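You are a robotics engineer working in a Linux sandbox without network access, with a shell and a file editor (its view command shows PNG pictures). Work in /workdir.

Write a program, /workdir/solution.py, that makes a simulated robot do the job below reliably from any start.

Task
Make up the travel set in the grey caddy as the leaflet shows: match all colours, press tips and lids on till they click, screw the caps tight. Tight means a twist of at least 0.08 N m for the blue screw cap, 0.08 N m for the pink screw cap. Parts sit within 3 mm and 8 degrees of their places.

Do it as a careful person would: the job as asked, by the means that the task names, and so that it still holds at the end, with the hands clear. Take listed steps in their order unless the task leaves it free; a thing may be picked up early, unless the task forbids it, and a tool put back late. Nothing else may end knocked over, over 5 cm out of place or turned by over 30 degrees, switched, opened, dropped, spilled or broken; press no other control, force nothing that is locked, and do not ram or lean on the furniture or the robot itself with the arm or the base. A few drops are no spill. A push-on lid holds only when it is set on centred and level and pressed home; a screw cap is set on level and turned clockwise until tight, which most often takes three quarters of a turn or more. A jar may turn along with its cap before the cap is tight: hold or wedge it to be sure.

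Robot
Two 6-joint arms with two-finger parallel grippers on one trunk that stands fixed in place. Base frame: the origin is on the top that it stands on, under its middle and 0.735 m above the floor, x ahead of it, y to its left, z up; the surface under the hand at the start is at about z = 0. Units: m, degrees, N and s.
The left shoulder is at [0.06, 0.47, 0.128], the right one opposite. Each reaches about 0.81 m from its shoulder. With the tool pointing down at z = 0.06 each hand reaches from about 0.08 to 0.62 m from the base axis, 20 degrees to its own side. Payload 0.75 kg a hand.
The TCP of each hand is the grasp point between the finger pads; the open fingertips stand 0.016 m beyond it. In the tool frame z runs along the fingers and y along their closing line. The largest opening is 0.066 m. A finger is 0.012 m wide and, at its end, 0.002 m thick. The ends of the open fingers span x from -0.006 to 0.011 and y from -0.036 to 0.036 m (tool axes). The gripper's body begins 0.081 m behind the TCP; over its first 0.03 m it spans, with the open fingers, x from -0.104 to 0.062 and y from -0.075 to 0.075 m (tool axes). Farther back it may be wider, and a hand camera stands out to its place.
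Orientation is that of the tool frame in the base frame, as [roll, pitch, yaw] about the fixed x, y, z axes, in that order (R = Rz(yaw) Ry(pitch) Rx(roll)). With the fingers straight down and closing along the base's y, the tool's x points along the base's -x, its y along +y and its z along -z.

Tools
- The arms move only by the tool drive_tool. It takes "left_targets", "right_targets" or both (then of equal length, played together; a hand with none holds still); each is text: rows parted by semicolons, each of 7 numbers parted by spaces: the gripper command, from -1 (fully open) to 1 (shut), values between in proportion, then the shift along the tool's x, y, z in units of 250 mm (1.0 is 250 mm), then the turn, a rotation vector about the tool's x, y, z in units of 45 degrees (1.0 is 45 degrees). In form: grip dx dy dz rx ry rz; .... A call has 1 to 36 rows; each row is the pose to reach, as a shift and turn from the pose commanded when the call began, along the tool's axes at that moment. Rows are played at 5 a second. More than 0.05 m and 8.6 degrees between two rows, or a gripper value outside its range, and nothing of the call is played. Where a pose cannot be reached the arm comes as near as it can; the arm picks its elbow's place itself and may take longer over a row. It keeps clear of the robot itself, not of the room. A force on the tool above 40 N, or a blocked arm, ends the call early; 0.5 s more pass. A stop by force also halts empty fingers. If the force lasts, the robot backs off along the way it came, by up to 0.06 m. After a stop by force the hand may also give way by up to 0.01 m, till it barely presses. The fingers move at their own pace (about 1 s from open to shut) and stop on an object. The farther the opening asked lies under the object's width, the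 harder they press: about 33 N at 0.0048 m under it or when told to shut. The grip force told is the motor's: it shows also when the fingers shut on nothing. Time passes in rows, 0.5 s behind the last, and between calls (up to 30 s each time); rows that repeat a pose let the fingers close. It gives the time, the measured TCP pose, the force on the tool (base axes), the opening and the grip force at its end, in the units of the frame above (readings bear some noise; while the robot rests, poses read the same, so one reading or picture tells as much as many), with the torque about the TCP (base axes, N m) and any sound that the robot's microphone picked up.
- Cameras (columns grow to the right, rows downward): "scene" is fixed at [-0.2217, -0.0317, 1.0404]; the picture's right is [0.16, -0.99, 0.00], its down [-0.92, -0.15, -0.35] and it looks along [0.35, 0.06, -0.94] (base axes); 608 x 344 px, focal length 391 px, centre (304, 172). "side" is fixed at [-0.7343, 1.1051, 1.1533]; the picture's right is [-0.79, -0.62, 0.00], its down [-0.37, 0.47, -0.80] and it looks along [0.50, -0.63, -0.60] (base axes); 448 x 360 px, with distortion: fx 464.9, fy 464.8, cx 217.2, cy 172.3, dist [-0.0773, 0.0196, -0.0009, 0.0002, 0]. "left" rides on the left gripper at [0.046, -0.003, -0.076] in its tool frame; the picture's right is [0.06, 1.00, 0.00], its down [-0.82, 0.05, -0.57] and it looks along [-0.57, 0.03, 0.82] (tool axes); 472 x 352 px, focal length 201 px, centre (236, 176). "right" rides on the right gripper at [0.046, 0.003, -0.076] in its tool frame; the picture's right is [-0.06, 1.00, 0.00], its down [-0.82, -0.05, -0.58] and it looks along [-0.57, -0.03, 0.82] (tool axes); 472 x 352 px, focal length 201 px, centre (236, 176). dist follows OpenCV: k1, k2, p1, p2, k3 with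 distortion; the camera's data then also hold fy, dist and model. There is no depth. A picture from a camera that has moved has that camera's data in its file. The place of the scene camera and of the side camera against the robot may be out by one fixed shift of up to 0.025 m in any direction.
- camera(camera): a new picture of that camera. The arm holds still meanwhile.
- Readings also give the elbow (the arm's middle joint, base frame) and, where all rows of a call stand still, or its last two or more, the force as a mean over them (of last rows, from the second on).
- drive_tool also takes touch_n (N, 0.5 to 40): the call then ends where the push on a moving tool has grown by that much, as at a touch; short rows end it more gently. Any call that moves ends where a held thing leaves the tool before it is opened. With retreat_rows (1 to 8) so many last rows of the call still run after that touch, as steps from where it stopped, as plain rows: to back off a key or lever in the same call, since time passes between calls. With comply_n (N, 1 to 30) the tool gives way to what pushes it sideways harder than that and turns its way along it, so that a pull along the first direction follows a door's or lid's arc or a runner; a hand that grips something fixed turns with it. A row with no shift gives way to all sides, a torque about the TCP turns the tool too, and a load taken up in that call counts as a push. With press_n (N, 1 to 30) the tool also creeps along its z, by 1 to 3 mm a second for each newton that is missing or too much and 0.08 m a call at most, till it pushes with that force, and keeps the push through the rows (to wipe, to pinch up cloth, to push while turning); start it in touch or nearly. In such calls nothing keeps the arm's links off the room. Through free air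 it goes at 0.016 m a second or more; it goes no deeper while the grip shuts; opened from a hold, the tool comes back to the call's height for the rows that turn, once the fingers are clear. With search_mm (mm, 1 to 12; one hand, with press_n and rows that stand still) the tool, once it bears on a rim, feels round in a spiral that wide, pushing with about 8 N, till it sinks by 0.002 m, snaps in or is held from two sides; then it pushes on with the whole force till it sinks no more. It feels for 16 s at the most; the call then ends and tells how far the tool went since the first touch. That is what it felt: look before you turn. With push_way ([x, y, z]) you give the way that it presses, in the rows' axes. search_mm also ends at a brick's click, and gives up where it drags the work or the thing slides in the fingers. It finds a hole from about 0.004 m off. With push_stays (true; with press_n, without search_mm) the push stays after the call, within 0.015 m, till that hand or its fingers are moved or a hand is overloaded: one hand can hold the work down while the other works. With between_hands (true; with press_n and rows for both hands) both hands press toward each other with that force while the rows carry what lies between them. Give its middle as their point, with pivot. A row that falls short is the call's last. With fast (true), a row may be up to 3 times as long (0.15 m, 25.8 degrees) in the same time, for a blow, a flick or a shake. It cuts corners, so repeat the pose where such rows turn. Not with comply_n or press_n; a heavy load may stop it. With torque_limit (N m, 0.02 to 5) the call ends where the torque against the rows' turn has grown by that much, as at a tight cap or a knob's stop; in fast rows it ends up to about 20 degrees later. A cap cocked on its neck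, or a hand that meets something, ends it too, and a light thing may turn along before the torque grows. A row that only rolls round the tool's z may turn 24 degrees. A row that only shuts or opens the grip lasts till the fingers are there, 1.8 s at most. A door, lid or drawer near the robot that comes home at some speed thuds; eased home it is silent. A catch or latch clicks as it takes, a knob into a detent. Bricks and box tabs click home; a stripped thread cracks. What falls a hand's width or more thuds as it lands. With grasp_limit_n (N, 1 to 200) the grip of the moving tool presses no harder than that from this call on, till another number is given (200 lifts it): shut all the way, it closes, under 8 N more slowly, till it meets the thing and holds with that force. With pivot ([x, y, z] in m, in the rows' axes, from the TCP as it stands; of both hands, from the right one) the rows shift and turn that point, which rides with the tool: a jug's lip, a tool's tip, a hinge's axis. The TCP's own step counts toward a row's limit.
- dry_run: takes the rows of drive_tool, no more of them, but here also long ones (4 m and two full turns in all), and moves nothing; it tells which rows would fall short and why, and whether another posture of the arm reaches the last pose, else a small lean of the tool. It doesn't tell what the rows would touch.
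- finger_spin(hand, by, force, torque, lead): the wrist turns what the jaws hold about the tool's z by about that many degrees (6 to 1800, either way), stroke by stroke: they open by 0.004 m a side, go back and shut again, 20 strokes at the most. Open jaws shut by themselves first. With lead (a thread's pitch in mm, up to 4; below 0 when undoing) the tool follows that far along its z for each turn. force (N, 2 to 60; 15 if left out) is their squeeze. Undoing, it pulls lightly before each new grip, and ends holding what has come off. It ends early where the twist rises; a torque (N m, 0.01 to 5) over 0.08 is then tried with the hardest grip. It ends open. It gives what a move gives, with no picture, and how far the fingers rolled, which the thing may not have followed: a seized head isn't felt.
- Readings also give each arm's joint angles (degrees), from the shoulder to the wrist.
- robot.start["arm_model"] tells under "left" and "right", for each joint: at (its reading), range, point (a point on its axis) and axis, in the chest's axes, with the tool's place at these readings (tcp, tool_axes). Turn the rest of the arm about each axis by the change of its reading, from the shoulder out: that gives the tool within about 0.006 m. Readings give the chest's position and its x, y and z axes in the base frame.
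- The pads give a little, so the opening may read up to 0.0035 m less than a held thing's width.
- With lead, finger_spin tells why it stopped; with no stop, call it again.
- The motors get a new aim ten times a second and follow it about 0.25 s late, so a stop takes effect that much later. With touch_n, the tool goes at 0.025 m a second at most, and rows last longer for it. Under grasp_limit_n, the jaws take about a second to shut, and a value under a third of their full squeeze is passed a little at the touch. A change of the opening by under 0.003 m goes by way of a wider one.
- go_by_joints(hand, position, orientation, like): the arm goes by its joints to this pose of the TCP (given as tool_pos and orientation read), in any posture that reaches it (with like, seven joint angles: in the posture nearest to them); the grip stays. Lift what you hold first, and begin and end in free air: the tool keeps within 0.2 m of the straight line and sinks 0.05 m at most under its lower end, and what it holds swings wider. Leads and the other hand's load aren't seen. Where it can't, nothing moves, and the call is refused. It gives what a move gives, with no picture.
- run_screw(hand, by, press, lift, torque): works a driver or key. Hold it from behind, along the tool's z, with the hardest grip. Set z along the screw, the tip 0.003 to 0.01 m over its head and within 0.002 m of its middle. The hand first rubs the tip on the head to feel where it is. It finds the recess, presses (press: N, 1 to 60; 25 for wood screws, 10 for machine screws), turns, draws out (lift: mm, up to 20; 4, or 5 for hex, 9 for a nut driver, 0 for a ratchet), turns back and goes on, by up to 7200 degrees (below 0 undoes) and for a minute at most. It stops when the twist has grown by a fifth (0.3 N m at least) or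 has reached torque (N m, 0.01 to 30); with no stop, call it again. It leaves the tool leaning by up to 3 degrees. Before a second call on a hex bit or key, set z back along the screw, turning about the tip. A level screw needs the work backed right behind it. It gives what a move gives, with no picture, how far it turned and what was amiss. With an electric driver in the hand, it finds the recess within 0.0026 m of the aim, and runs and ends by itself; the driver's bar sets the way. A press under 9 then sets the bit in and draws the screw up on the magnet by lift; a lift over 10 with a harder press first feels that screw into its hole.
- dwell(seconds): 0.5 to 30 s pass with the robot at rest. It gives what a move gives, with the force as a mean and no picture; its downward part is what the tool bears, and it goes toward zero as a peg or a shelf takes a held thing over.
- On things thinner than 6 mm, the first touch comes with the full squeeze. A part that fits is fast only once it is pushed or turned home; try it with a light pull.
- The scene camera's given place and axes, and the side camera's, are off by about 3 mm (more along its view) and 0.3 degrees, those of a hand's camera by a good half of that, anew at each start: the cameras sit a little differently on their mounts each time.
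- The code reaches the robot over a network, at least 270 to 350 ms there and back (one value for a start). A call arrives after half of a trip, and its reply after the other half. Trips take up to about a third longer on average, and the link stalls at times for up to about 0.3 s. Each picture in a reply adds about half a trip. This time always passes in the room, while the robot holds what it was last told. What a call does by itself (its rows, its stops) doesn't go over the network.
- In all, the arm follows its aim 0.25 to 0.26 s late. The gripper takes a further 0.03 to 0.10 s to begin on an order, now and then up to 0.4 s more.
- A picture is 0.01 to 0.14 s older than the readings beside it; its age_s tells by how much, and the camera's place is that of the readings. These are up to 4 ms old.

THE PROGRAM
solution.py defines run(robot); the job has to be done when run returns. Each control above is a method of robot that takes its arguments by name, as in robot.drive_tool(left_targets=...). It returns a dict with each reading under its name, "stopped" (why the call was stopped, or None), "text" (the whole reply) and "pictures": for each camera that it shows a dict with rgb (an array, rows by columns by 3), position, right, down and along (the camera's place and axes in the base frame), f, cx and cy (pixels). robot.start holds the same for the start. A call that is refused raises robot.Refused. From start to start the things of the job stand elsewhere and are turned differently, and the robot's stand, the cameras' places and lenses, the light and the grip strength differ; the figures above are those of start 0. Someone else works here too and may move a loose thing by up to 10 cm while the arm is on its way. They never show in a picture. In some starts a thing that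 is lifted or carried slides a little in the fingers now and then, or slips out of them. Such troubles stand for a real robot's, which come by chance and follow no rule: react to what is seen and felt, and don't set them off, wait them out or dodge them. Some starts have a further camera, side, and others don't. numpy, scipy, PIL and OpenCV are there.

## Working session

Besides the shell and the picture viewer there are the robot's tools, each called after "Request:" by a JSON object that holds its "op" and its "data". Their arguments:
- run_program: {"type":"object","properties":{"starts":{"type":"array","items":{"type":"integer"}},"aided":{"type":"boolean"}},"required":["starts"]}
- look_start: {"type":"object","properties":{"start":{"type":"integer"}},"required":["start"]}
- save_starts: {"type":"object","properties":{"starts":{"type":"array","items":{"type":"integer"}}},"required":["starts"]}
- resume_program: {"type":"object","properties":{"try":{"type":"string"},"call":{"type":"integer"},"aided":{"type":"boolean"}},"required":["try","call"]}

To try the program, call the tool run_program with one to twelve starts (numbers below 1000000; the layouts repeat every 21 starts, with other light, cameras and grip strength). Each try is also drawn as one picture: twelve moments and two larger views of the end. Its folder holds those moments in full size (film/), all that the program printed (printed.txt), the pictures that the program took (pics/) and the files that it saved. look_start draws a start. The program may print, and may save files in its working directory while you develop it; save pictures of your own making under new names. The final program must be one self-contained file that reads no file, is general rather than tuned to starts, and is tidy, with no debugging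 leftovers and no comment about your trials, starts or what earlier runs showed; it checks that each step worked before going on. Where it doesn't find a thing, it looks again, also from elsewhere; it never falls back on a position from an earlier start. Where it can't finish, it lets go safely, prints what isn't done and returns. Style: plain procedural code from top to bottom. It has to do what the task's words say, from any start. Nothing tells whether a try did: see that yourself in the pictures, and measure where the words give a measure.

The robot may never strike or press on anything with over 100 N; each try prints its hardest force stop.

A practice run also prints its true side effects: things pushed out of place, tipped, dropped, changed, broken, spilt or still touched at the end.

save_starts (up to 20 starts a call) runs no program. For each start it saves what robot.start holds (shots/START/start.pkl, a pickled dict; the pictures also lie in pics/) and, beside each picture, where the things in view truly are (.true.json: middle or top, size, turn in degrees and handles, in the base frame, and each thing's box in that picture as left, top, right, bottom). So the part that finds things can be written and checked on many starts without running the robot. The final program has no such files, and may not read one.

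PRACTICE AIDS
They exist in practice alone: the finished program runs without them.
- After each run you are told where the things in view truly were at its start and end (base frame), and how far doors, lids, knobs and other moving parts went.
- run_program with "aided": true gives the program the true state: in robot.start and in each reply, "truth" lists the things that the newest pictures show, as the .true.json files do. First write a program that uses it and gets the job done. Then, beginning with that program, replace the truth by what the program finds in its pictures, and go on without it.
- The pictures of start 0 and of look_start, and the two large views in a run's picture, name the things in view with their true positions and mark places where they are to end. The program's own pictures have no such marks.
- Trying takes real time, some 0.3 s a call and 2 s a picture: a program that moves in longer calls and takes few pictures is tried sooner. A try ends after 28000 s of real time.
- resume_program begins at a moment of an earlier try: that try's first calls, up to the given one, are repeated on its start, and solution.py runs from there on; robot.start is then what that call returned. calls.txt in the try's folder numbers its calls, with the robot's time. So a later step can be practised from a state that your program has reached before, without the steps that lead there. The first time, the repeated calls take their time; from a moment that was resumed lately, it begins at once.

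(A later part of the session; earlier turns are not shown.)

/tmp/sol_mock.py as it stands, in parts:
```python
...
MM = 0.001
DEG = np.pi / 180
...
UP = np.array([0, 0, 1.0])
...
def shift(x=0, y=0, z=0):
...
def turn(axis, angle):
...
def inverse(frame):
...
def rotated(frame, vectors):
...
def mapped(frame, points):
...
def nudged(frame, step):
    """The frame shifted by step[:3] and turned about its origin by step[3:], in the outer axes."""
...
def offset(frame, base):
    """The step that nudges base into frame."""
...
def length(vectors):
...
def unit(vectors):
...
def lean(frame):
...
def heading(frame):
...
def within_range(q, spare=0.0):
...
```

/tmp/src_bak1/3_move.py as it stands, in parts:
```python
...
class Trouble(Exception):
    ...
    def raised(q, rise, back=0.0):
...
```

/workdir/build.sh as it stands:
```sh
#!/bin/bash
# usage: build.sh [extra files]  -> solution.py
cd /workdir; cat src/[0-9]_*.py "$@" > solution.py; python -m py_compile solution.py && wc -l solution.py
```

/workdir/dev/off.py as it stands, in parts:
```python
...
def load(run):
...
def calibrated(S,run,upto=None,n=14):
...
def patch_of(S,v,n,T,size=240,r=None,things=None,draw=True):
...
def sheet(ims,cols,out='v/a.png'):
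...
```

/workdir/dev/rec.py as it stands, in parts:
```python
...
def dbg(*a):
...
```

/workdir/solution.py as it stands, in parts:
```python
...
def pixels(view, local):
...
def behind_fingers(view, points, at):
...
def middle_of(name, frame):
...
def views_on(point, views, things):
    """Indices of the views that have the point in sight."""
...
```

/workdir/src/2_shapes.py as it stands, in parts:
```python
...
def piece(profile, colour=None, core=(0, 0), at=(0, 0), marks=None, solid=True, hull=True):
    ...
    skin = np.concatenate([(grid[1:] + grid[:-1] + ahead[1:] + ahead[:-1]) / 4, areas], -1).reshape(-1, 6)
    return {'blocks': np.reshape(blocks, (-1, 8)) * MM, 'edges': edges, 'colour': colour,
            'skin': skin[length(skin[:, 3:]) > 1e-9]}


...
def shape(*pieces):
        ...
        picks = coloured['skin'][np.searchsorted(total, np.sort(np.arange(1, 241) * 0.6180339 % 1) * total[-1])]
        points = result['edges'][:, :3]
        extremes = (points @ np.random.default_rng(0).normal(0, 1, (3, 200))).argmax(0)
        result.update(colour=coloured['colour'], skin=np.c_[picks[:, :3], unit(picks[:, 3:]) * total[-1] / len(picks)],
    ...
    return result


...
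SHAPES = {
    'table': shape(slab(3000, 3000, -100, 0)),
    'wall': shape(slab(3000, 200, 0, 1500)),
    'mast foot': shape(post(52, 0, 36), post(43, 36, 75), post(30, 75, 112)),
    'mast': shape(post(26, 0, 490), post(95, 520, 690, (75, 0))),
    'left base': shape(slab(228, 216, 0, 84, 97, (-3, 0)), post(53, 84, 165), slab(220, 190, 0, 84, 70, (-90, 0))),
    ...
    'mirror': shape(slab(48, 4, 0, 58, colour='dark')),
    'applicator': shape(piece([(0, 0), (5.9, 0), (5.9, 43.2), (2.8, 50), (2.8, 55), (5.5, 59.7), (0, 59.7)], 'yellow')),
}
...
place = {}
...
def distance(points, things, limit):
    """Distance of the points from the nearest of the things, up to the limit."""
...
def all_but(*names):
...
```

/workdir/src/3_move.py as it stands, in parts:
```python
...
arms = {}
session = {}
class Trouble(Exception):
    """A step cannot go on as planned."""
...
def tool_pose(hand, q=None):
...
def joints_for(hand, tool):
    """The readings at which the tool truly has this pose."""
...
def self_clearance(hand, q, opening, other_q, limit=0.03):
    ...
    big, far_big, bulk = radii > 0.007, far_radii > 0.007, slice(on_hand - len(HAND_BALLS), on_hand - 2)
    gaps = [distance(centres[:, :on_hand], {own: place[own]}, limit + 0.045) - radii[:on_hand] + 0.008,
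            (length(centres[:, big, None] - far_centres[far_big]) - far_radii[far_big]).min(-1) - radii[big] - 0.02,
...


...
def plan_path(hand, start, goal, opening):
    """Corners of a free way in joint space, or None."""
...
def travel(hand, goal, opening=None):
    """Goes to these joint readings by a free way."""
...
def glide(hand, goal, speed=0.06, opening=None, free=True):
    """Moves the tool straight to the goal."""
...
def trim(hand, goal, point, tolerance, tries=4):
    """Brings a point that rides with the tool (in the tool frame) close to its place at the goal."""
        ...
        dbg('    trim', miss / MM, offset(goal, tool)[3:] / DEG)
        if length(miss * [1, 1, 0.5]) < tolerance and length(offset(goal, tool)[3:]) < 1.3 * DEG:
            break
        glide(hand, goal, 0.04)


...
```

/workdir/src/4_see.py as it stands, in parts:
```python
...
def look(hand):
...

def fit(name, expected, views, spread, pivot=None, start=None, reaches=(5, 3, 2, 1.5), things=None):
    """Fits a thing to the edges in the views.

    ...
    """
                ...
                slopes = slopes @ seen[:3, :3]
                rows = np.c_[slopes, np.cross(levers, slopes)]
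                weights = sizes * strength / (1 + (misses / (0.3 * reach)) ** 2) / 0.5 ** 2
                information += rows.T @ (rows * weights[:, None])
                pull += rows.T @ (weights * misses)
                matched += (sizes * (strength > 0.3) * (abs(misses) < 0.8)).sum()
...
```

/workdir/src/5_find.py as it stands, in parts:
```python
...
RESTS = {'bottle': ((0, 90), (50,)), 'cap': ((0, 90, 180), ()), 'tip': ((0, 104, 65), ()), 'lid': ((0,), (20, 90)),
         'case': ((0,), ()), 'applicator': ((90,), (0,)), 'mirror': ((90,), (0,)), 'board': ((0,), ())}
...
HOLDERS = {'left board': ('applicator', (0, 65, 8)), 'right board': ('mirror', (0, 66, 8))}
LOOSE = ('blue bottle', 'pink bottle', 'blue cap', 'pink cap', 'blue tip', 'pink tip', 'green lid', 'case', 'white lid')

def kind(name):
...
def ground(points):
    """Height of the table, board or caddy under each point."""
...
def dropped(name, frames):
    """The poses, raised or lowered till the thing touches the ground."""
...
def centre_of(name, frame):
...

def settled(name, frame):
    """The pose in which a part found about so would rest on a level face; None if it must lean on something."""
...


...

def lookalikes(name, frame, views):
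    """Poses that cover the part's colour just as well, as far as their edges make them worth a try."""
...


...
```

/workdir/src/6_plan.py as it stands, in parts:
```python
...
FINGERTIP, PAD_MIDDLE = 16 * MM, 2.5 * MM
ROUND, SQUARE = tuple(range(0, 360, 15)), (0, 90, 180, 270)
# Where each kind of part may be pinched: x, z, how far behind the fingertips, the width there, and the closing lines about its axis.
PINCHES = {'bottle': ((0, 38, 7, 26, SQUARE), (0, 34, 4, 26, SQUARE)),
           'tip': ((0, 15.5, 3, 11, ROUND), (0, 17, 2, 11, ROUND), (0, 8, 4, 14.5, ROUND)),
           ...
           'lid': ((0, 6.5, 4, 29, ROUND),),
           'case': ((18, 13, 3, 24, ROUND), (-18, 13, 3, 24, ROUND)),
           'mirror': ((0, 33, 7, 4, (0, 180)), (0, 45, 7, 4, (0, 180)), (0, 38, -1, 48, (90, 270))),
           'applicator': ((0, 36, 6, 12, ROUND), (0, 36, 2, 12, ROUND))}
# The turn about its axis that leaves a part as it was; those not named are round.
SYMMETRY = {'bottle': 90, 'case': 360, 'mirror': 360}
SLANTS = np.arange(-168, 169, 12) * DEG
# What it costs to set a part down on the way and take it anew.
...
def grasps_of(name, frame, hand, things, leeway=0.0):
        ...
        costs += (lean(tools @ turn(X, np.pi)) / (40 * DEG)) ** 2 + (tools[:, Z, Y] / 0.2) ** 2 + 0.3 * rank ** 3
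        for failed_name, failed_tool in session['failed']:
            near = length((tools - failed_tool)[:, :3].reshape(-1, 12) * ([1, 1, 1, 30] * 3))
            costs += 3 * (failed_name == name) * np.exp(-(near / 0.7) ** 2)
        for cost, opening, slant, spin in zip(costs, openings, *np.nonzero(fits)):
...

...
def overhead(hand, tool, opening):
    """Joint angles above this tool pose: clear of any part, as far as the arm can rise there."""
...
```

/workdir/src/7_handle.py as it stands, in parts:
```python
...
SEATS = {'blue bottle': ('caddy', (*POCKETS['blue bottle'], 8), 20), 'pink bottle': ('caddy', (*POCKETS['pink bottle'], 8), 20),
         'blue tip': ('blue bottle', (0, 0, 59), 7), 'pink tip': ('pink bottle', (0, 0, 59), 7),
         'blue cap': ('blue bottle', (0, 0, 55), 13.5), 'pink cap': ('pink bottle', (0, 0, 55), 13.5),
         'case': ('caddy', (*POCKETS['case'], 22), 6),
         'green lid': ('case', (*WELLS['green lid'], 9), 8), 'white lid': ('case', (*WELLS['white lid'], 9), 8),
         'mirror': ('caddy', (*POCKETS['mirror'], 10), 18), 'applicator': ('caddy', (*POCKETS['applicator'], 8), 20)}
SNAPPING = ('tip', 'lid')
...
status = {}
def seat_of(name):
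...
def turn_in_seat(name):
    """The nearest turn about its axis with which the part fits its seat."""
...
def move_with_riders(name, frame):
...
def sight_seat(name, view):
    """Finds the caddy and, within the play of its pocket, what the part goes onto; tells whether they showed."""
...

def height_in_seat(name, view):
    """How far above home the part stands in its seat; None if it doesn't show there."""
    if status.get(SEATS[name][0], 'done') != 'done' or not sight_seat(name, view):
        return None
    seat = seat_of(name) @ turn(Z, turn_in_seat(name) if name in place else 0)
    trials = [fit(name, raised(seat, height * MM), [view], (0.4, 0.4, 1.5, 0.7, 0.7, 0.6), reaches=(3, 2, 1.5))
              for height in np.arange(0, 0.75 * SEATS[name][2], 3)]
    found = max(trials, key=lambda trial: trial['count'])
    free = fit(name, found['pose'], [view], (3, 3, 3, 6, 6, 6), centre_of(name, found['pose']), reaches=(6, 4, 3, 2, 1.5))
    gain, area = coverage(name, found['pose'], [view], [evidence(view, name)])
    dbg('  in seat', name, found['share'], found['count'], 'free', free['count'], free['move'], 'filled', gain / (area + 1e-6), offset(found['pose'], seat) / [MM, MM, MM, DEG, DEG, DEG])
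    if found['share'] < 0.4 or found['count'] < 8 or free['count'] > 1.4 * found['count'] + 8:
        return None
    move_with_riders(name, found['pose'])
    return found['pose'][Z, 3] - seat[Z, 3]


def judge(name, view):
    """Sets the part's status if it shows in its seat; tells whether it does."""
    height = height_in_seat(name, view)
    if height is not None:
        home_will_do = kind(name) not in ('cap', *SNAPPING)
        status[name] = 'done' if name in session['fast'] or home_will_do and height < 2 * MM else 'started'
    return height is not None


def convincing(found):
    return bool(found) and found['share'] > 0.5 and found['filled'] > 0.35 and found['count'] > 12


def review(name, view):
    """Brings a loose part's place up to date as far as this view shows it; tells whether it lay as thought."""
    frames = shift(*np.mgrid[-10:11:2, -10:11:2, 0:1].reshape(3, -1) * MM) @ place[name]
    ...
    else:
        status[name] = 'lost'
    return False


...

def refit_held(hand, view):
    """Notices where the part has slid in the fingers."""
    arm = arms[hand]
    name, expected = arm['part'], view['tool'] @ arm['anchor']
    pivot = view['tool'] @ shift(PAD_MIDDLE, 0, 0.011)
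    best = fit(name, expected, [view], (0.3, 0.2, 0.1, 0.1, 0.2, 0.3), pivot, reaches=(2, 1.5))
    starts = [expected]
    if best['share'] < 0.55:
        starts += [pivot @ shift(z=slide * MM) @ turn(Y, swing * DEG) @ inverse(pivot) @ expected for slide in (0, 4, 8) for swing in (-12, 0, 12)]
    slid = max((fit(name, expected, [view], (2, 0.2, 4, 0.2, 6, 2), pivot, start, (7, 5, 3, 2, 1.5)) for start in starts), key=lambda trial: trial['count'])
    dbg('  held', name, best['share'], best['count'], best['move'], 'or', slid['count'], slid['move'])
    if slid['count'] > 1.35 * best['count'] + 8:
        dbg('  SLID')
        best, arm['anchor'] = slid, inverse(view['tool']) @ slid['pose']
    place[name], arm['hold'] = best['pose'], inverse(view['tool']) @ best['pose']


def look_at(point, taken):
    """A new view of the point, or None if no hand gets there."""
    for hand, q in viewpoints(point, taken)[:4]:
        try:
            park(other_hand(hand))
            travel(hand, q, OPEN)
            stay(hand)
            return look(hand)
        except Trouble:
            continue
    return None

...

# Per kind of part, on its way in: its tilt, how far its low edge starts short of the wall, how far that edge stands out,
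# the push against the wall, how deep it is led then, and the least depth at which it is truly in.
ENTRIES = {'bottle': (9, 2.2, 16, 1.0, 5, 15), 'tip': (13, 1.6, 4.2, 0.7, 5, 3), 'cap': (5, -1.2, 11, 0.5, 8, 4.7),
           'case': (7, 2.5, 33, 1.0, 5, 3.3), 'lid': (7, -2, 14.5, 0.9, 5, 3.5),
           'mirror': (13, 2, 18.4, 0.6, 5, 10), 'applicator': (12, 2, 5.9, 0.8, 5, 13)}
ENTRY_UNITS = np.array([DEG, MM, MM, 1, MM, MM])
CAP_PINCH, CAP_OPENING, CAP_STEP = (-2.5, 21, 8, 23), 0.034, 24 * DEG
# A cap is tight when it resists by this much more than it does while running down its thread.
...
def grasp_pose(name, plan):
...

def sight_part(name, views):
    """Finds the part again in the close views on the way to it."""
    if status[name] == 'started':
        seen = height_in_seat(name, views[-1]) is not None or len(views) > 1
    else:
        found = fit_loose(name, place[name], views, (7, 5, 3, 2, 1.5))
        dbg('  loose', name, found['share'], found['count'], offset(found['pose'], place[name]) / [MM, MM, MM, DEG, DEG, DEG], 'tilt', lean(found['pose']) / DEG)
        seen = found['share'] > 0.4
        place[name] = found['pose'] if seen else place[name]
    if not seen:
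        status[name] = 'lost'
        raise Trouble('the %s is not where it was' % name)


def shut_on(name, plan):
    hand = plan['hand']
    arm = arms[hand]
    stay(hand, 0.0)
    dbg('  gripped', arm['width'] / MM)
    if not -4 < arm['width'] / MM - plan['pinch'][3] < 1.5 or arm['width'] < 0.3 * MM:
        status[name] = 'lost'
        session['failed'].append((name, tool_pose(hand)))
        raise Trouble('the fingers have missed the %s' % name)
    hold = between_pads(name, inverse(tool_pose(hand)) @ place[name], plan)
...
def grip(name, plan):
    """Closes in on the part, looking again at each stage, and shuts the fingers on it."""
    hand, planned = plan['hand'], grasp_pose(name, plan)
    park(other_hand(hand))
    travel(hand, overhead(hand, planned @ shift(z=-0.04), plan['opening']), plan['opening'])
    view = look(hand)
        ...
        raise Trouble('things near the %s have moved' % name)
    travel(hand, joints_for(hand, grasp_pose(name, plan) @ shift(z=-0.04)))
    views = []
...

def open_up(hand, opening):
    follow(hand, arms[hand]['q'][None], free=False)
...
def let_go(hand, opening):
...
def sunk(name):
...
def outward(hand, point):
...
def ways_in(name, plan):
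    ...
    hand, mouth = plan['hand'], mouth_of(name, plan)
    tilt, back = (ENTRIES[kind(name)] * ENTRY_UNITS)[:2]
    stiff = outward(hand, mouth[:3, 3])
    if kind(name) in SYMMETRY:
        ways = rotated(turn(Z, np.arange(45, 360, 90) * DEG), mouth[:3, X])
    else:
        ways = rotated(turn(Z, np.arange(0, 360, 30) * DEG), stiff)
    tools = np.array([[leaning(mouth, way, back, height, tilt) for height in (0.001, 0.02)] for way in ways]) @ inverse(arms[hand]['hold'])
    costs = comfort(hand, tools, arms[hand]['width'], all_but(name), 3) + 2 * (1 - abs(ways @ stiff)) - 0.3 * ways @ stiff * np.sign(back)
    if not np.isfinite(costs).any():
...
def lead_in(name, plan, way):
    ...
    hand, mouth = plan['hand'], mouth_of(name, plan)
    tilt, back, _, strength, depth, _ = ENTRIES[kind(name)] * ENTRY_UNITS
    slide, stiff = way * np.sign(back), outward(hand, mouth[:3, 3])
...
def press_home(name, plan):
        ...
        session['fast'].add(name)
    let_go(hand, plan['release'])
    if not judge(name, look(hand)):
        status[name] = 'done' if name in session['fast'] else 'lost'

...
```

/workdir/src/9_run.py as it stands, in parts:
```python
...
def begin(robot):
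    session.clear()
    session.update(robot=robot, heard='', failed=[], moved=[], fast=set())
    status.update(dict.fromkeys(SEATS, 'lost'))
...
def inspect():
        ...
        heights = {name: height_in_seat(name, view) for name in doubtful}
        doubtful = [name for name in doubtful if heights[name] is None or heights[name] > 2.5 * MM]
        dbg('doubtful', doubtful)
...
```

View /workdir/v/a.png

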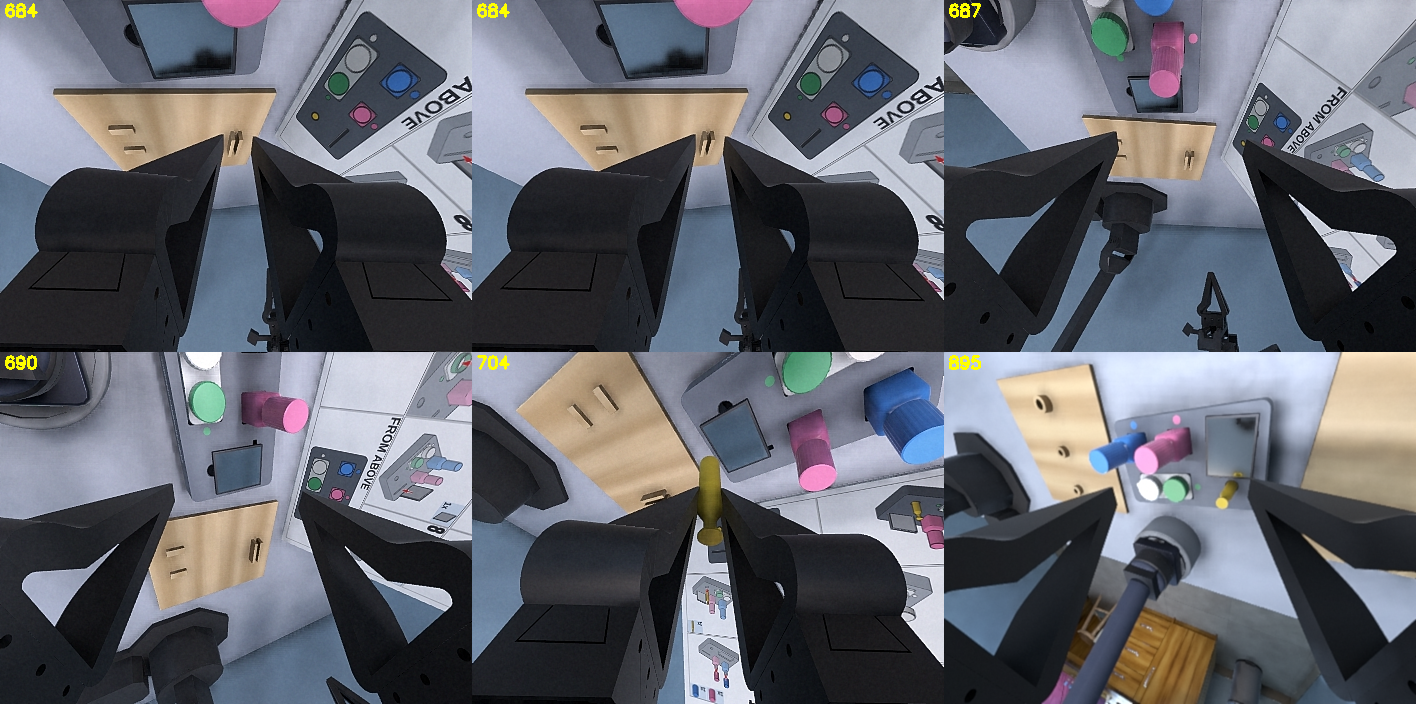

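```bash
cd /workdir && cp -r src /tmp/src_bak3 && python - <<'E'
import re
def sub(f,a,b,n=1):
    s=open(f).read();assert s.count(a)>=1,(f,a);assert n==0 or s.count(a)==n,(f,a,s.count(a));open(f,'w').write(s.replace(a,b))
# shapes
sub('src/2_shapes.py',"[(0, 0), (5.9, 0), (5.9, 43.2), (2.8, 50), (2.8, 55), (5.5, 59.7), (0, 59.7)]","[(0, 0), (5.95, 0), (5.95, 43.2), (2.8, 50), (2.8, 55), (5.6, 60), (0, 60)]")
# moving
sub('src/3_move.py',"radii[:on_hand] + 0.008,","radii[:on_hand] + 0.003,")
sub('src/3_move.py',"""        if length(miss * [1, 1, 0.5]) < tolerance and length(offset(goal, tool)[3:]) < 1.3 * DEG:
            break""","""        if length(miss * [1, 1, 0.5]) < tolerance and length(offset(goal, tool)[3:]) < 1.3 * DEG or arms[hand]['push'] > 9:
            break""")
# fit
sub('src/4_see.py',"""                rows = np.c_[slopes, np.cross(levers, slopes)]
""","""                rows = np.c_[slopes, np.cross(levers, slopes)]
                if name == 'mirror':
                    rows = across_only(rows, (move @ home_pose)[:3, Y])
""")
sub('src/4_see.py',"""def fit(name, expected""","""def across_only(rows, normal):
    \"\"\"The long edges of a plate that is seen edge-on tell only how it stands across its own plane.\"\"\"
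    across = np.outer(normal, normal)
    edge_on = abs(unit(rows[:, :3]) @ normal) > 0.985
    return np.where(edge_on[:, None], np.c_[rows[:, :3] @ across, rows[:, 3:] - rows[:, 3:] @ across], rows)


def fit(name, expected""")
# loose parts
s=open('src/5_find.py').read()
a=s.index('def settled(');b=s.index('def lookalikes(')
s=s[:a]+'''def may_lean(name, frame):
    """Whether anything stands close enough for the part to lean on."""
    points = mapped(frame, SHAPES[name]['hull'])
    points[:, Z] = ground(points) + 4.5 * MM
    return distance(points, all_but(name), 0.004).min() < 0.004


def settled(name, frame, leaning):
    """The pose in which a part found about so would rest on a level face; None if it leans too much for that."""
    tilt = min(RESTS[kind(name)][0] + RESTS[kind(name)][1][:kind(name) in HELD_UPRIGHT], key=lambda tilt: abs(tilt * DEG - lean(frame)))
    slack = {'tip': 30, 'applicator': 12, 'mirror': 12, 'cap': 8, 'bottle': 4, 'lid': 8, 'case': 3.5}[kind(name)]
    up = rotated(inverse(frame), UP)
    side = unit(up * [1, 1, 0])
    if kind(name) in ('bottle', 'mirror'):
        side = np.round(side)
    wanted = unit(side * np.sin(tilt * DEG) + UP * np.cos(tilt * DEG))
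    about = centre_of(name, frame)
    swing = unit(np.cross(rotated(frame, wanted), UP)) * np.arccos(min(up @ wanted, 1))
    level = nudged(about, np.r_[0, 0, 0, swing]) @ inverse(about) @ frame
    points = mapped(level, SHAPES[name]['hull'])
    lowest = points[points[:, Z] < points[:, Z].min() + 1.5 * MM]
    drop = points[:, Z].min() - np.median(ground(lowest))
    return None if leaning and (length(swing) > slack * DEG or abs(drop) > 6 * MM) else raised(level, -drop)


def fit_loose(name, expected, views, reaches):
    """Fits a loose part; one that is found to rest on a level face, or has nothing to lean on, is taken to do so exactly."""
    found = fit(name, expected, views, (4, 4, 2, 6, 6, 8), centre_of(name, expected), reaches=reaches)
    leaning = may_lean(name, found['pose'])
    level = settled(name, found['pose'], leaning)
    if level is not None:
        firm = fit(name, level, views, (3, 3, 1.5, 0.2, 0.2, 3), centre_of(name, level), reaches=(4, 3, 2, 1.5))
        if not leaning or firm['count'] > (0.6 if kind(name) in ('tip', *HELD_UPRIGHT) else 0.85) * found['count']:
            found = firm
    if kind(name) not in SYMMETRY:
        found['pose'] = found['pose'] @ turn(Z, -heading(inverse(expected) @ found['pose']))
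    return found


'''+s[b:]
s=s.replace("""LOOSE = (""","""HELD_UPRIGHT = ('applicator', 'mirror')
# The turn about its axis that leaves a part as it was; those not named are round.
SYMMETRY = {'bottle': 90, 'case': 360, 'mirror': 360}
LOOSE = (""")
open('src/5_find.py','w').write(s)
sub('src/6_plan.py',"""# The turn about its axis that leaves a part as it was; those not named are round.
SYMMETRY = {'bottle': 90, 'case': 360, 'mirror': 360}
""","")
sub('src/6_plan.py',"""ROUND, SQUARE = tuple(range(0, 360, 15)), (0, 90, 180, 270)
""","""ROUND, SQUARE = tuple(range(0, 360, 15)), (0, 90, 180, 270)
CROSSWISE = tuple(spin for spin in ROUND if not 45 < spin % 180 < 135)
""")
sub('src/6_plan.py',"((18, 13, 3, 24, ROUND), (-18, 13, 3, 24, ROUND))","((18, 13, 3, 24, CROSSWISE), (-18, 13, 3, 24, CROSSWISE))")

f='src/7_handle.py'
s=open(f).read()
a=s.index('def height_in_seat(');b=s.index('def convincing(')
s=s[:a]+'''def height_in_seat(name, view):
    """How far above home the part stands in its seat; None if it doesn't show there."""
    if status.get(SEATS[name][0], 'done') != 'done' or not sight_seat(name, view):
        return None
    seat = seat_of(name) @ turn(Z, turn_in_seat(name) if name in place else 0)
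    if name == 'mirror' and abs(mapped(inverse(seat), view['camera'][:3, 3])[Y]) < 0.03:
        return None
    sliding = kind(name) not in ('cap', *SNAPPING)
    sway = 2 if sliding else 0.7
    trials = [fit(name, raised(seat, height * MM), [view], (0.4, 0.4, 1.5, sway, sway, 0.6), reaches=(3, 2, 1.5))
              for height in np.arange(0, 0.75 * SEATS[name][2], 3)]
    found = max(trials, key=lambda trial: trial['count'] * trial['share'])
    if sliding and found['count'] * found['share'] < 1.3 * trials[0]['count'] * trials[0]['share'] + 4:
        found = trials[0]
    free = fit(name, found['pose'], [view], (3, 3, 3, 6, 6, 6), centre_of(name, found['pose']), reaches=(6, 4, 3, 2, 1.5))
    dbg('  in seat', name, found['share'], found['count'], 'free', free['count'], free['move'], offset(found['pose'], seat) / [MM, MM, MM, DEG, DEG, DEG])
    if found['share'] < (0.55 if sliding else 0.4) or found['count'] < 8 or free['count'] > 1.4 * found['count'] + 8:
        return None
    move_with_riders(name, found['pose'])
    return found['pose'][Z, 3] - seat[Z, 3]


def judge(name, view, leeway=3.5):
    """Sets the part's status if it shows in its seat; tells whether it does."""
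    height = height_in_seat(name, view)
    if height is not None:
        home_will_do = kind(name) not in ('cap', *SNAPPING)
        status[name] = 'done' if name in session['fast'] or home_will_do and height < leeway * MM else 'started'
    return height is not None


'''+s[b:]
s=s.replace("""    found = max(trials, key=lambda trial: trial['count'])
    dbg('  review'""","""    found = trials[0] if trials[0]['share'] > 0.65 else max(trials, key=lambda trial: trial['count'])
    dbg('  review'""")
a=s.index('def refit_held(');b=s.index('def look_at(')
s=s[:a]+'''def refit_held(hand, view):
    """Notices where the part has slid or swung in the fingers; each counts only if it fits far better."""
    arm = arms[hand]
    name, expected = arm['part'], view['tool'] @ arm['anchor']
    pivot = view['tool'] @ shift(PAD_MIDDLE, 0, 0.011)
    best = fit(name, expected, [view], (0.3, 0.3, 0.1, 0.1, 0.2, 0.3), pivot, reaches=(3, 2, 1.5))
    dbg('  held', name, best['share'], best['count'], best['move'])
    for play, swings in ((0.2, (0,)), (6, (-14, 0, 14))):
        starts = [pivot @ shift(z=slide * MM) @ turn(Y, swing * DEG) @ inverse(pivot) @ expected for slide in (0, 4, 8) for swing in swings]
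        trials = [fit(name, expected, [view], (2, 0.3, 4, 0.2, play, 1), pivot, start, (7, 5, 3, 2, 1.5))
                  for start in (starts if best['share'] < 0.55 else [expected])]
        slid = max(trials, key=lambda trial: trial['count'])
        if slid['count'] > 1.3 * best['count'] + 8:
            dbg('  SLID', slid['share'], slid['count'], slid['move'])
            best, arm['anchor'] = slid, inverse(view['tool']) @ slid['pose']
    place[name], arm['hold'] = best['pose'], inverse(view['tool']) @ best['pose']


def side_looks(hand, tool):
    \"\"\"Views from either side of a tool pose, which itself has the mirror edge-on.\"\"\"
    for side in (1, -1):
        goal = overhead(hand, tool @ shift(y=0.05 * side), arms[hand]['opening'])
        if within_range(goal) and plan_path(hand, arms[hand]['q'], goal, arms[hand]['opening']):
            travel(hand, goal)
            yield look(hand)


'''+s[b:]
a=s.index('# Per kind of part, on its way in');b=s.index('CAP_PINCH, CAP')
s=s[:a]+'''# Per kind of part, on its way in: its tilt, how far its low edge starts short of the wall, how far that edge stands out,
# the push against the wall, how deep it is led then, the least depth at which it is truly in, and where its corner points.
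ENTRIES = {'bottle': (9, 2.2, 16, 1.0, 5, 15, 45), 'tip': (13, 1.6, 4.2, 0.7, 5, 3, 0), 'cap': (5, -1.2, 11, 0.5, 8, 4.7, 0),
           'case': (7, 2.5, 33, 1.0, 5, 3.3, 45), 'lid': (7, -2, 14.5, 0.9, 5, 3.5, 0),
           'mirror': (13, 4.2, 22.6, 0.9, 5, 10, 25), 'applicator': (12, 2, 5.9, 0.8, 5, 13, 0)}
ENTRY_UNITS = np.array([DEG, MM, MM, 1, MM, MM, DEG])
'''+s[b:]
s=s.replace("tilt, back, _, strength, depth, _ = ENTRIES[kind(name)] * ENTRY_UNITS","tilt, back, _, strength, depth = (ENTRIES[kind(name)] * ENTRY_UNITS)[:5]")
s=s.replace("""    tilt, back = (ENTRIES[kind(name)] * ENTRY_UNITS)[:2]
    stiff = outward(hand, mouth[:3, 3])
    if kind(name) in SYMMETRY:
        ways = rotated(turn(Z, np.arange(45, 360, 90) * DEG), mouth[:3, X])
""","""    tilt, back, *_, corner = ENTRIES[kind(name)] * ENTRY_UNITS
    stiff = outward(hand, mouth[:3, 3])
    if corner:
        ways = rotated(turn(Z, np.array([corner, -corner, np.pi + corner, np.pi - corner])), mouth[:3, X])
""")
s=s.replace("""    tools = np.array([[leaning(mouth, way, back, height, tilt) for height in (0.001, 0.02)] for way in ways]) @ inverse(arms[hand]['hold'])
""","""    seated = raised(mouth, -SEATS[name][2] * MM)
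    tools = np.array([[leaning(mouth, way, back, height, tilt) for height in (0.02, 0.001)] + [seated] for way in ways]) @ inverse(arms[hand]['hold'])
""")
a=s.index('def sight_part(');b=s.index('def shut_on(')
s=s[:a]+'''def sight_part(name, views):
    """Finds the part again in the close views on the way to it; those from before it has moved are dropped."""
    if status[name] == 'started':
        seen = any([height_in_seat(name, view) is not None for view in views])
    else:
        found = fit_loose(name, place[name], views, (7, 5, 3, 2, 1.5))
        if len(views) > 1 and name != 'mirror':
            kept = fit(name, found['pose'], views[-1:], (0.5, 0.5, 0.5, 0.2, 0.2, 0.5), centre_of(name, found['pose']), reaches=(3, 2, 1.5))
            latest = fit_loose(name, found['pose'], views[-1:], (9, 7, 5, 3, 2, 1.5))
            if latest['count'] > 1.35 * kept['count'] + 8:
                dbg('  MOVED', kept['count'], latest['count'])
                found, views[:] = latest, views[-1:]
        dbg('  loose', name, found['share'], found['count'], offset(found['pose'], place[name]) / [MM, MM, MM, DEG, DEG, DEG], 'tilt', lean(found['pose']) / DEG)
        seen = found['share'] > 0.4
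        place[name] = found['pose'] if seen else place[name]
    if not seen:
        status[name] = 'lost'
        raise Trouble('the %s is not where it was' % name)


'''+s[b:]
s=s.replace("""        status[name] = 'lost'
        session['failed'].append((name, tool_pose(hand)))
""","""        status[name] = 'lost'
""")
a=s.index("    travel(hand, joints_for(hand, grasp_pose(name, plan) @ shift(z=-0.04)))");b=s.index('def open_up(')
s=s[:a]+'''    views = list(side_looks(hand, planned @ shift(z=-0.04))) if name == 'mirror' else []
    travel(hand, joints_for(hand, grasp_pose(name, plan) @ shift(z=-0.04)))
    for back in (0.016, 0):
        views.append(look(hand))
        sight_part(name, views)
        change = offset(grasp_pose(name, plan), planned)
        if length(change[:3]) > 0.015 or length(change[3:]) > 12 * DEG:
            raise Trouble('the %s lies otherwise than it seemed' % name)
        session['tried'] += [(name, planned)] * (not back)
        glide(hand, grasp_pose(name, plan) @ shift(z=-back))
    trim(hand, grasp_pose(name, plan), [PAD_MIDDLE, 0, 0.012], 0.9 * MM, 3)
    sight_part(name, views + [look(hand)])
    if arms[hand]['push'] > 9 or length((grasp_pose(name, plan) - tool_pose(hand))[:3, 3]) > 0.006:
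        raise Trouble('the fingers do not get round the %s' % name)
    shut_on(name, plan)


'''+s[b:]
s=s.replace("""    session['failed'].append((name, tool_pose(hand)))
    glide""","""    glide""")
s=s.replace("""    let_go(hand, plan['release'])
    if not judge(name, look(hand)):
""","""    leeway = 3.5 if sunk(name) > (SEATS[name][2] - 3) * MM else 1.5
    let_go(hand, plan['release'])
    if not any(judge(name, view, leeway) for view in (side_looks(hand, tool_pose(hand)) if name == 'mirror' else [look(hand)])):
""")
open(f,'w').write(s)
sub('src/6_plan.py',"""        for failed_name, failed_tool in session['failed']:
            near = length((tools - failed_tool)[:, :3].reshape(-1, 12) * ([1, 1, 1, 30] * 3))
            costs += 3 * (failed_name == name) * np.exp(-(near / 0.7) ** 2)""","""        for tried_name, tried_tool in session['tried']:
            near = length((tools - tried_tool)[:, :3].reshape(-1, 12) * ([1, 1, 1, 30] * 3))
            costs += 3 * (tried_name == name) * np.exp(-(near / 0.7) ** 2)""")
sub('src/9_run.py',"failed=[]","tried=[]")
sub('src/9_run.py',"heights[name] > 2.5 * MM]","heights[name] > 3.5 * MM]")
E
sed -i 's/failed=\[\]/tried=[]/' dev/snap.py t44.py t45.py 2>/dev/null; grep -n "failed" src/* t44.py mock.py; ./build.sh dev/rec.py dev/aid.py; cat t37.py t39.py
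```

```text
2171 solution.py
import sys;sys.path.insert(0,'dev')
from off import *
RUNS=['006_start0','009_start1','015_start2','006_start3','006_start4','006_start5','018_start6','006_start7','006_start8','006_start9','007_start10']+['018_start%d'%k for k in(11,12,13,14,15,16)]+['007_start17','018_start18','018_start19']
if __name__=='__main__':
  import solution as S
  for run in RUNS:
    log,V=calibrated(S,run);tr=truths(log,V[13]['call']+1)
    if run==RUNS[0]: print(tr['case'])
    print(run,len(V),[(n,t['tilt']) for n,t in tr.items() if t.get('tilt',0)>1.5],'missing',[n for n in S.SEATS if n not in tr])
from t37 import *
import solution as S,os
np.set_printoptions(precision=1)
if not os.environ.get('V'): S.dbg=lambda *a:0
for k in map(int,sys.argv[1:]):
    run=RUNS[k];log,V=calibrated(S,run);V=V[:14];tr=truths(log,V[13]['call']+1);d=S.place['caddy'][:2,3]-tr['caddy']['centre'][:2]
    t0=time.time();S.locate_fixtures(V);t1=time.time();out=[]
    for n in('leaflet','left board','right board','mirror','applicator'):
        t=tr[n];T=S.place[n];F=T@S.inverse(S.LEAFLET_PANEL) if n=='leaflet' else T
        e=(F[:3,3]-np.r_[d+t['centre'][:2],t['foot_top_z'][0]])*1000;y=(S.heading(F)/S.DEG-t['yaw']+180)%360-180
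        if n=='applicator':y=0
        if np.abs(e).max()>8 or abs(y)>2.5 or os.environ.get('V'): out.append('   !! %s %s %.1f'%(n,e,y))
    for n in S.LOOSE:
        f=S.locate(n,V);t=tr.get(n)
        if not f: out.append('   !! %s none'%n);continue
        S.place[n]=T=f['pose'];s='%s views %d filled %.2f share %.2f count %.0f'%(n,f['views'],f['filled'],f['share'],f['count'])
        if not t: out.append('   ?? '+s+str(S.middle_of(n,T)));continue
        e=(S.middle_of(n,T)-np.r_[d,0]-t['centre'])*1000;tl=S.lean(T)/S.DEG;y=0
        if n=='case' or 'bottle' in n and tl<20: y=(S.heading(T)/S.DEG-t['yaw']+180)%360-180
        if 'bottle' in n: y=(y+45)%90-45
        bad=np.abs(e).max()>6.5 or abs(tl-t.get('tilt',0))>6 or abs(y)>6
        if bad or f['filled']<0.45 or f['share']<0.6 or os.environ.get('V'): out.append('   %s %s err %s tilt %.0f/%.0f yaw %.0f'%('!!' if bad else '  ',s,e,tl,t.get('tilt',0),y))
    print(k,run,'%.1fs %.1fs'%(t1-t0,time.time()-t1));print('\n'.join(out))
    pickle.dump(dict(S.place),open('v/place_%d.pkl'%k,'wb'))
```

```bash
cd /workdir && python - <<'E'
f='src/7_handle.py';s=open(f).read()
s=s.replace("""        session['tried'] += [(name, planned)] * (not back)
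""","")
s=s.replace("""    hand, planned = plan['hand'], grasp_pose(name, plan)
""","""    hand, planned = plan['hand'], grasp_pose(name, plan)
    session['tried'].append((name, planned))
""")
open(f,'w').write(s)
E
./build.sh dev/rec.py dev/aid.py; (python t39.py 0 1 2 3 4 5 6 7 8 9 > /tmp/a.txt 2>&1 &  python t39.py 10 11 12 13 14 15 16 17 18 19 > /tmp/b.txt 2>&1; wait); cat /tmp/a.txt /tmp/b.txt
```

```text
2171 solution.py
0 006_start0 1.8s 9.2s

1 009_start1 1.7s 10.0s
   !! case views 9 filled 0.28 share 0.26 count 216 err [ 0.9  1.  -6.5] tilt 0/16 yaw -1
2 015_start2 1.8s 10.0s
   !! case views 5 filled 0.28 share 0.45 count 149 err [-0.9 -4.3 -9.4] tilt 0/0 yaw 0
3 006_start3 1.7s 8.9s

4 006_start4 1.8s 9.6s

5 006_start5 1.7s 8.7s

6 018_start6 1.7s 8.5s

7 006_start7 1.7s 9.8s

8 006_start8 2.1s 9.9s

9 006_start9 1.8s 8.9s

10 007_start10 1.6s 8.2s

11 018_start11 1.7s 8.6s

12 018_start12 1.7s 8.0s

13 018_start13 1.6s 8.6s

14 018_start14 1.7s 7.9s
      case views 6 filled 0.71 share 0.43 count 264 err [-1.6 -2.5 -5.6] tilt 0/0 yaw -2
15 018_start15 1.7s 10.4s
   !! case views 9 filled 0.34 share 0.29 count 116 err [-4.7  0.7 -9.6] tilt 0/0 yaw -7
16 018_start16 1.7s 9.9s
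      white lid views 8 filled 0.38 share 0.88 count 299 err [-0.5  0.2  0.7] tilt 0/0 yaw 0
17 007_start17 1.7s 10.9s
   !! white lid views 8 filled 0.49 share 0.58 count 109 err [-0.2  1.  -4.7] tilt 0/23 yaw 0
18 018_start18 1.9s 9.3s
   !! blue bottle views 3 filled 0.80 share 0.74 count 53 err [-2.4  1.5  0.9] tilt 0/0 yaw -10
   !! pink tip views 8 filled 0.78 share 0.57 count 82 err [ 1.7 -0.2  0.9] tilt 104/90 yaw 0
      green lid views 9 filled 0.86 share 0.56 count 129 err [-0.1 -0.9 -0. ] tilt 0/0 yaw 0
      case views 10 filled 0.72 share 0.53 count 403 err [-2.1 -0.3 -1.4] tilt 0/0 yaw 0
      white lid views 7 filled 0.32 share 0.82 count 262 err [-1.2 -0.5  1.1] tilt 0/0 yaw 0
19 018_start19 1.7s 9.6s
```

```bash
cd /workdir && cat > t58.py <<'E'
from t37 import *
import solution as S
S.dbg=lambda *a:0
ims=[]
for k,n in [(1,'case'),(2,'case'),(15,'case'),(17,'white lid'),(14,'case'),(18,'pink tip')]:
    log,V=calibrated(S,RUNS[k]);V=V[:14];S.place.update(pickle.load(open('v/place_%d.pkl'%k,'rb')));T=S.place[n];c=S.middle_of(n,T)
    some=S.views_on(c,V,{});some.sort(key=lambda j:S.length(V[j]['camera'][:3,3]-c)+S.behind_fingers(V[j],c,S.pixels(V[j],S.mapped(S.inverse(V[j]['camera']),c))))
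    for j in some[:3]: ims.append(patch_of(S,V[j],n,T,220,r=50,draw=False))
sheet(ims,6)
E
python t58.py
```

```text
(no output)
```

View /workdir/v/a.png

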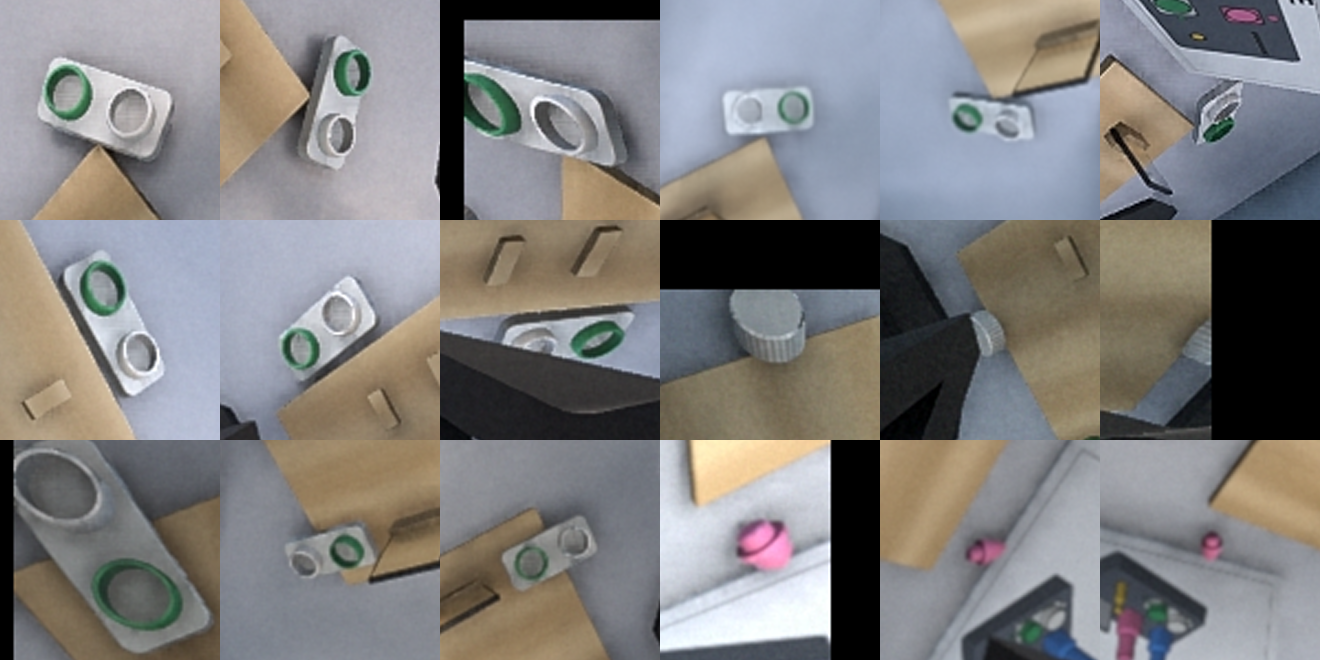

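```bash
cd /workdir && python - <<'E'
def sub(f,a,b,n=1):
    s=open(f).read();assert s.count(a)>=1,(f,a);assert n==0 or s.count(a)==n,(f,a,s.count(a));open(f,'w').write(s.replace(a,b))
sub('src/2_shapes.py',"""'edges': edges, 'colour': colour,
""","""'edges': edges, 'colour': colour, 'points': grid.reshape(-1, 3),
""")
sub('src/2_shapes.py',"        points = result['edges'][:, :3]\n","        points = np.vstack([p['points'] for p in pieces if 'points' in p])\n")
sub('src/5_find.py',"""    points = mapped(frame, SHAPES[name]['hull'])
    points[:, Z] = ground(points) + 4.5 * MM
""","""    points = mapped(frame, SHAPES[name]['centre'] + SHAPES[name]['half'] * np.mgrid[-1:1:9j, -1:1:9j, -1:1:9j].reshape(3, -1).T)
    points[:, Z] = ground(points) + 4.5 * MM
""")
E
./build.sh dev/rec.py dev/aid.py; (python t39.py 0 1 2 3 4 5 6 7 8 9 > /tmp/a.txt 2>&1 &  python t39.py 10 11 12 13 14 15 16 17 18 19 > /tmp/b.txt 2>&1; wait); cat /tmp/a.txt /tmp/b.txt | grep -v '^$'
```

```text
2171 solution.py
0 006_start0 1.7s 8.4s
1 009_start1 1.6s 9.1s
2 015_start2 1.8s 10.0s
3 006_start3 1.8s 9.0s
4 006_start4 1.8s 9.5s
5 006_start5 1.7s 8.2s
6 018_start6 1.7s 8.0s
7 006_start7 1.6s 9.2s
8 006_start8 1.8s 9.2s
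9 006_start9 1.7s 8.5s
10 007_start10 1.5s 7.5s
11 018_start11 1.6s 8.6s
12 018_start12 1.7s 8.7s
13 018_start13 1.7s 9.2s
14 018_start14 1.8s 8.1s
15 018_start15 1.7s 10.4s
   !! green lid views 6 filled 0.81 share 0.82 count 135 err [-4.3 -1.   1.3] tilt 8/0 yaw 0
16 018_start16 1.7s 9.9s
      white lid views 8 filled 0.38 share 0.88 count 301 err [-0.6  0.2  0.7] tilt 0/0 yaw 0
17 007_start17 1.6s 9.5s
   !! white lid views 8 filled 0.49 share 0.58 count 109 err [-0.2  1.  -4.7] tilt 0/23 yaw 0
18 018_start18 1.7s 8.6s
   !! blue bottle views 3 filled 0.80 share 0.73 count 52 err [-2.4  1.5  0.9] tilt 0/0 yaw -9
   !! pink tip views 8 filled 0.78 share 0.59 count 84 err [ 1.7 -0.2  1. ] tilt 104/90 yaw 0
      green lid views 9 filled 0.86 share 0.56 count 130 err [-0.1 -0.9 -0. ] tilt 0/0 yaw 0
      white lid views 7 filled 0.32 share 0.83 count 264 err [-1.2 -0.6  1. ] tilt 0/0 yaw 0
19 018_start19 1.7s 9.4s
```

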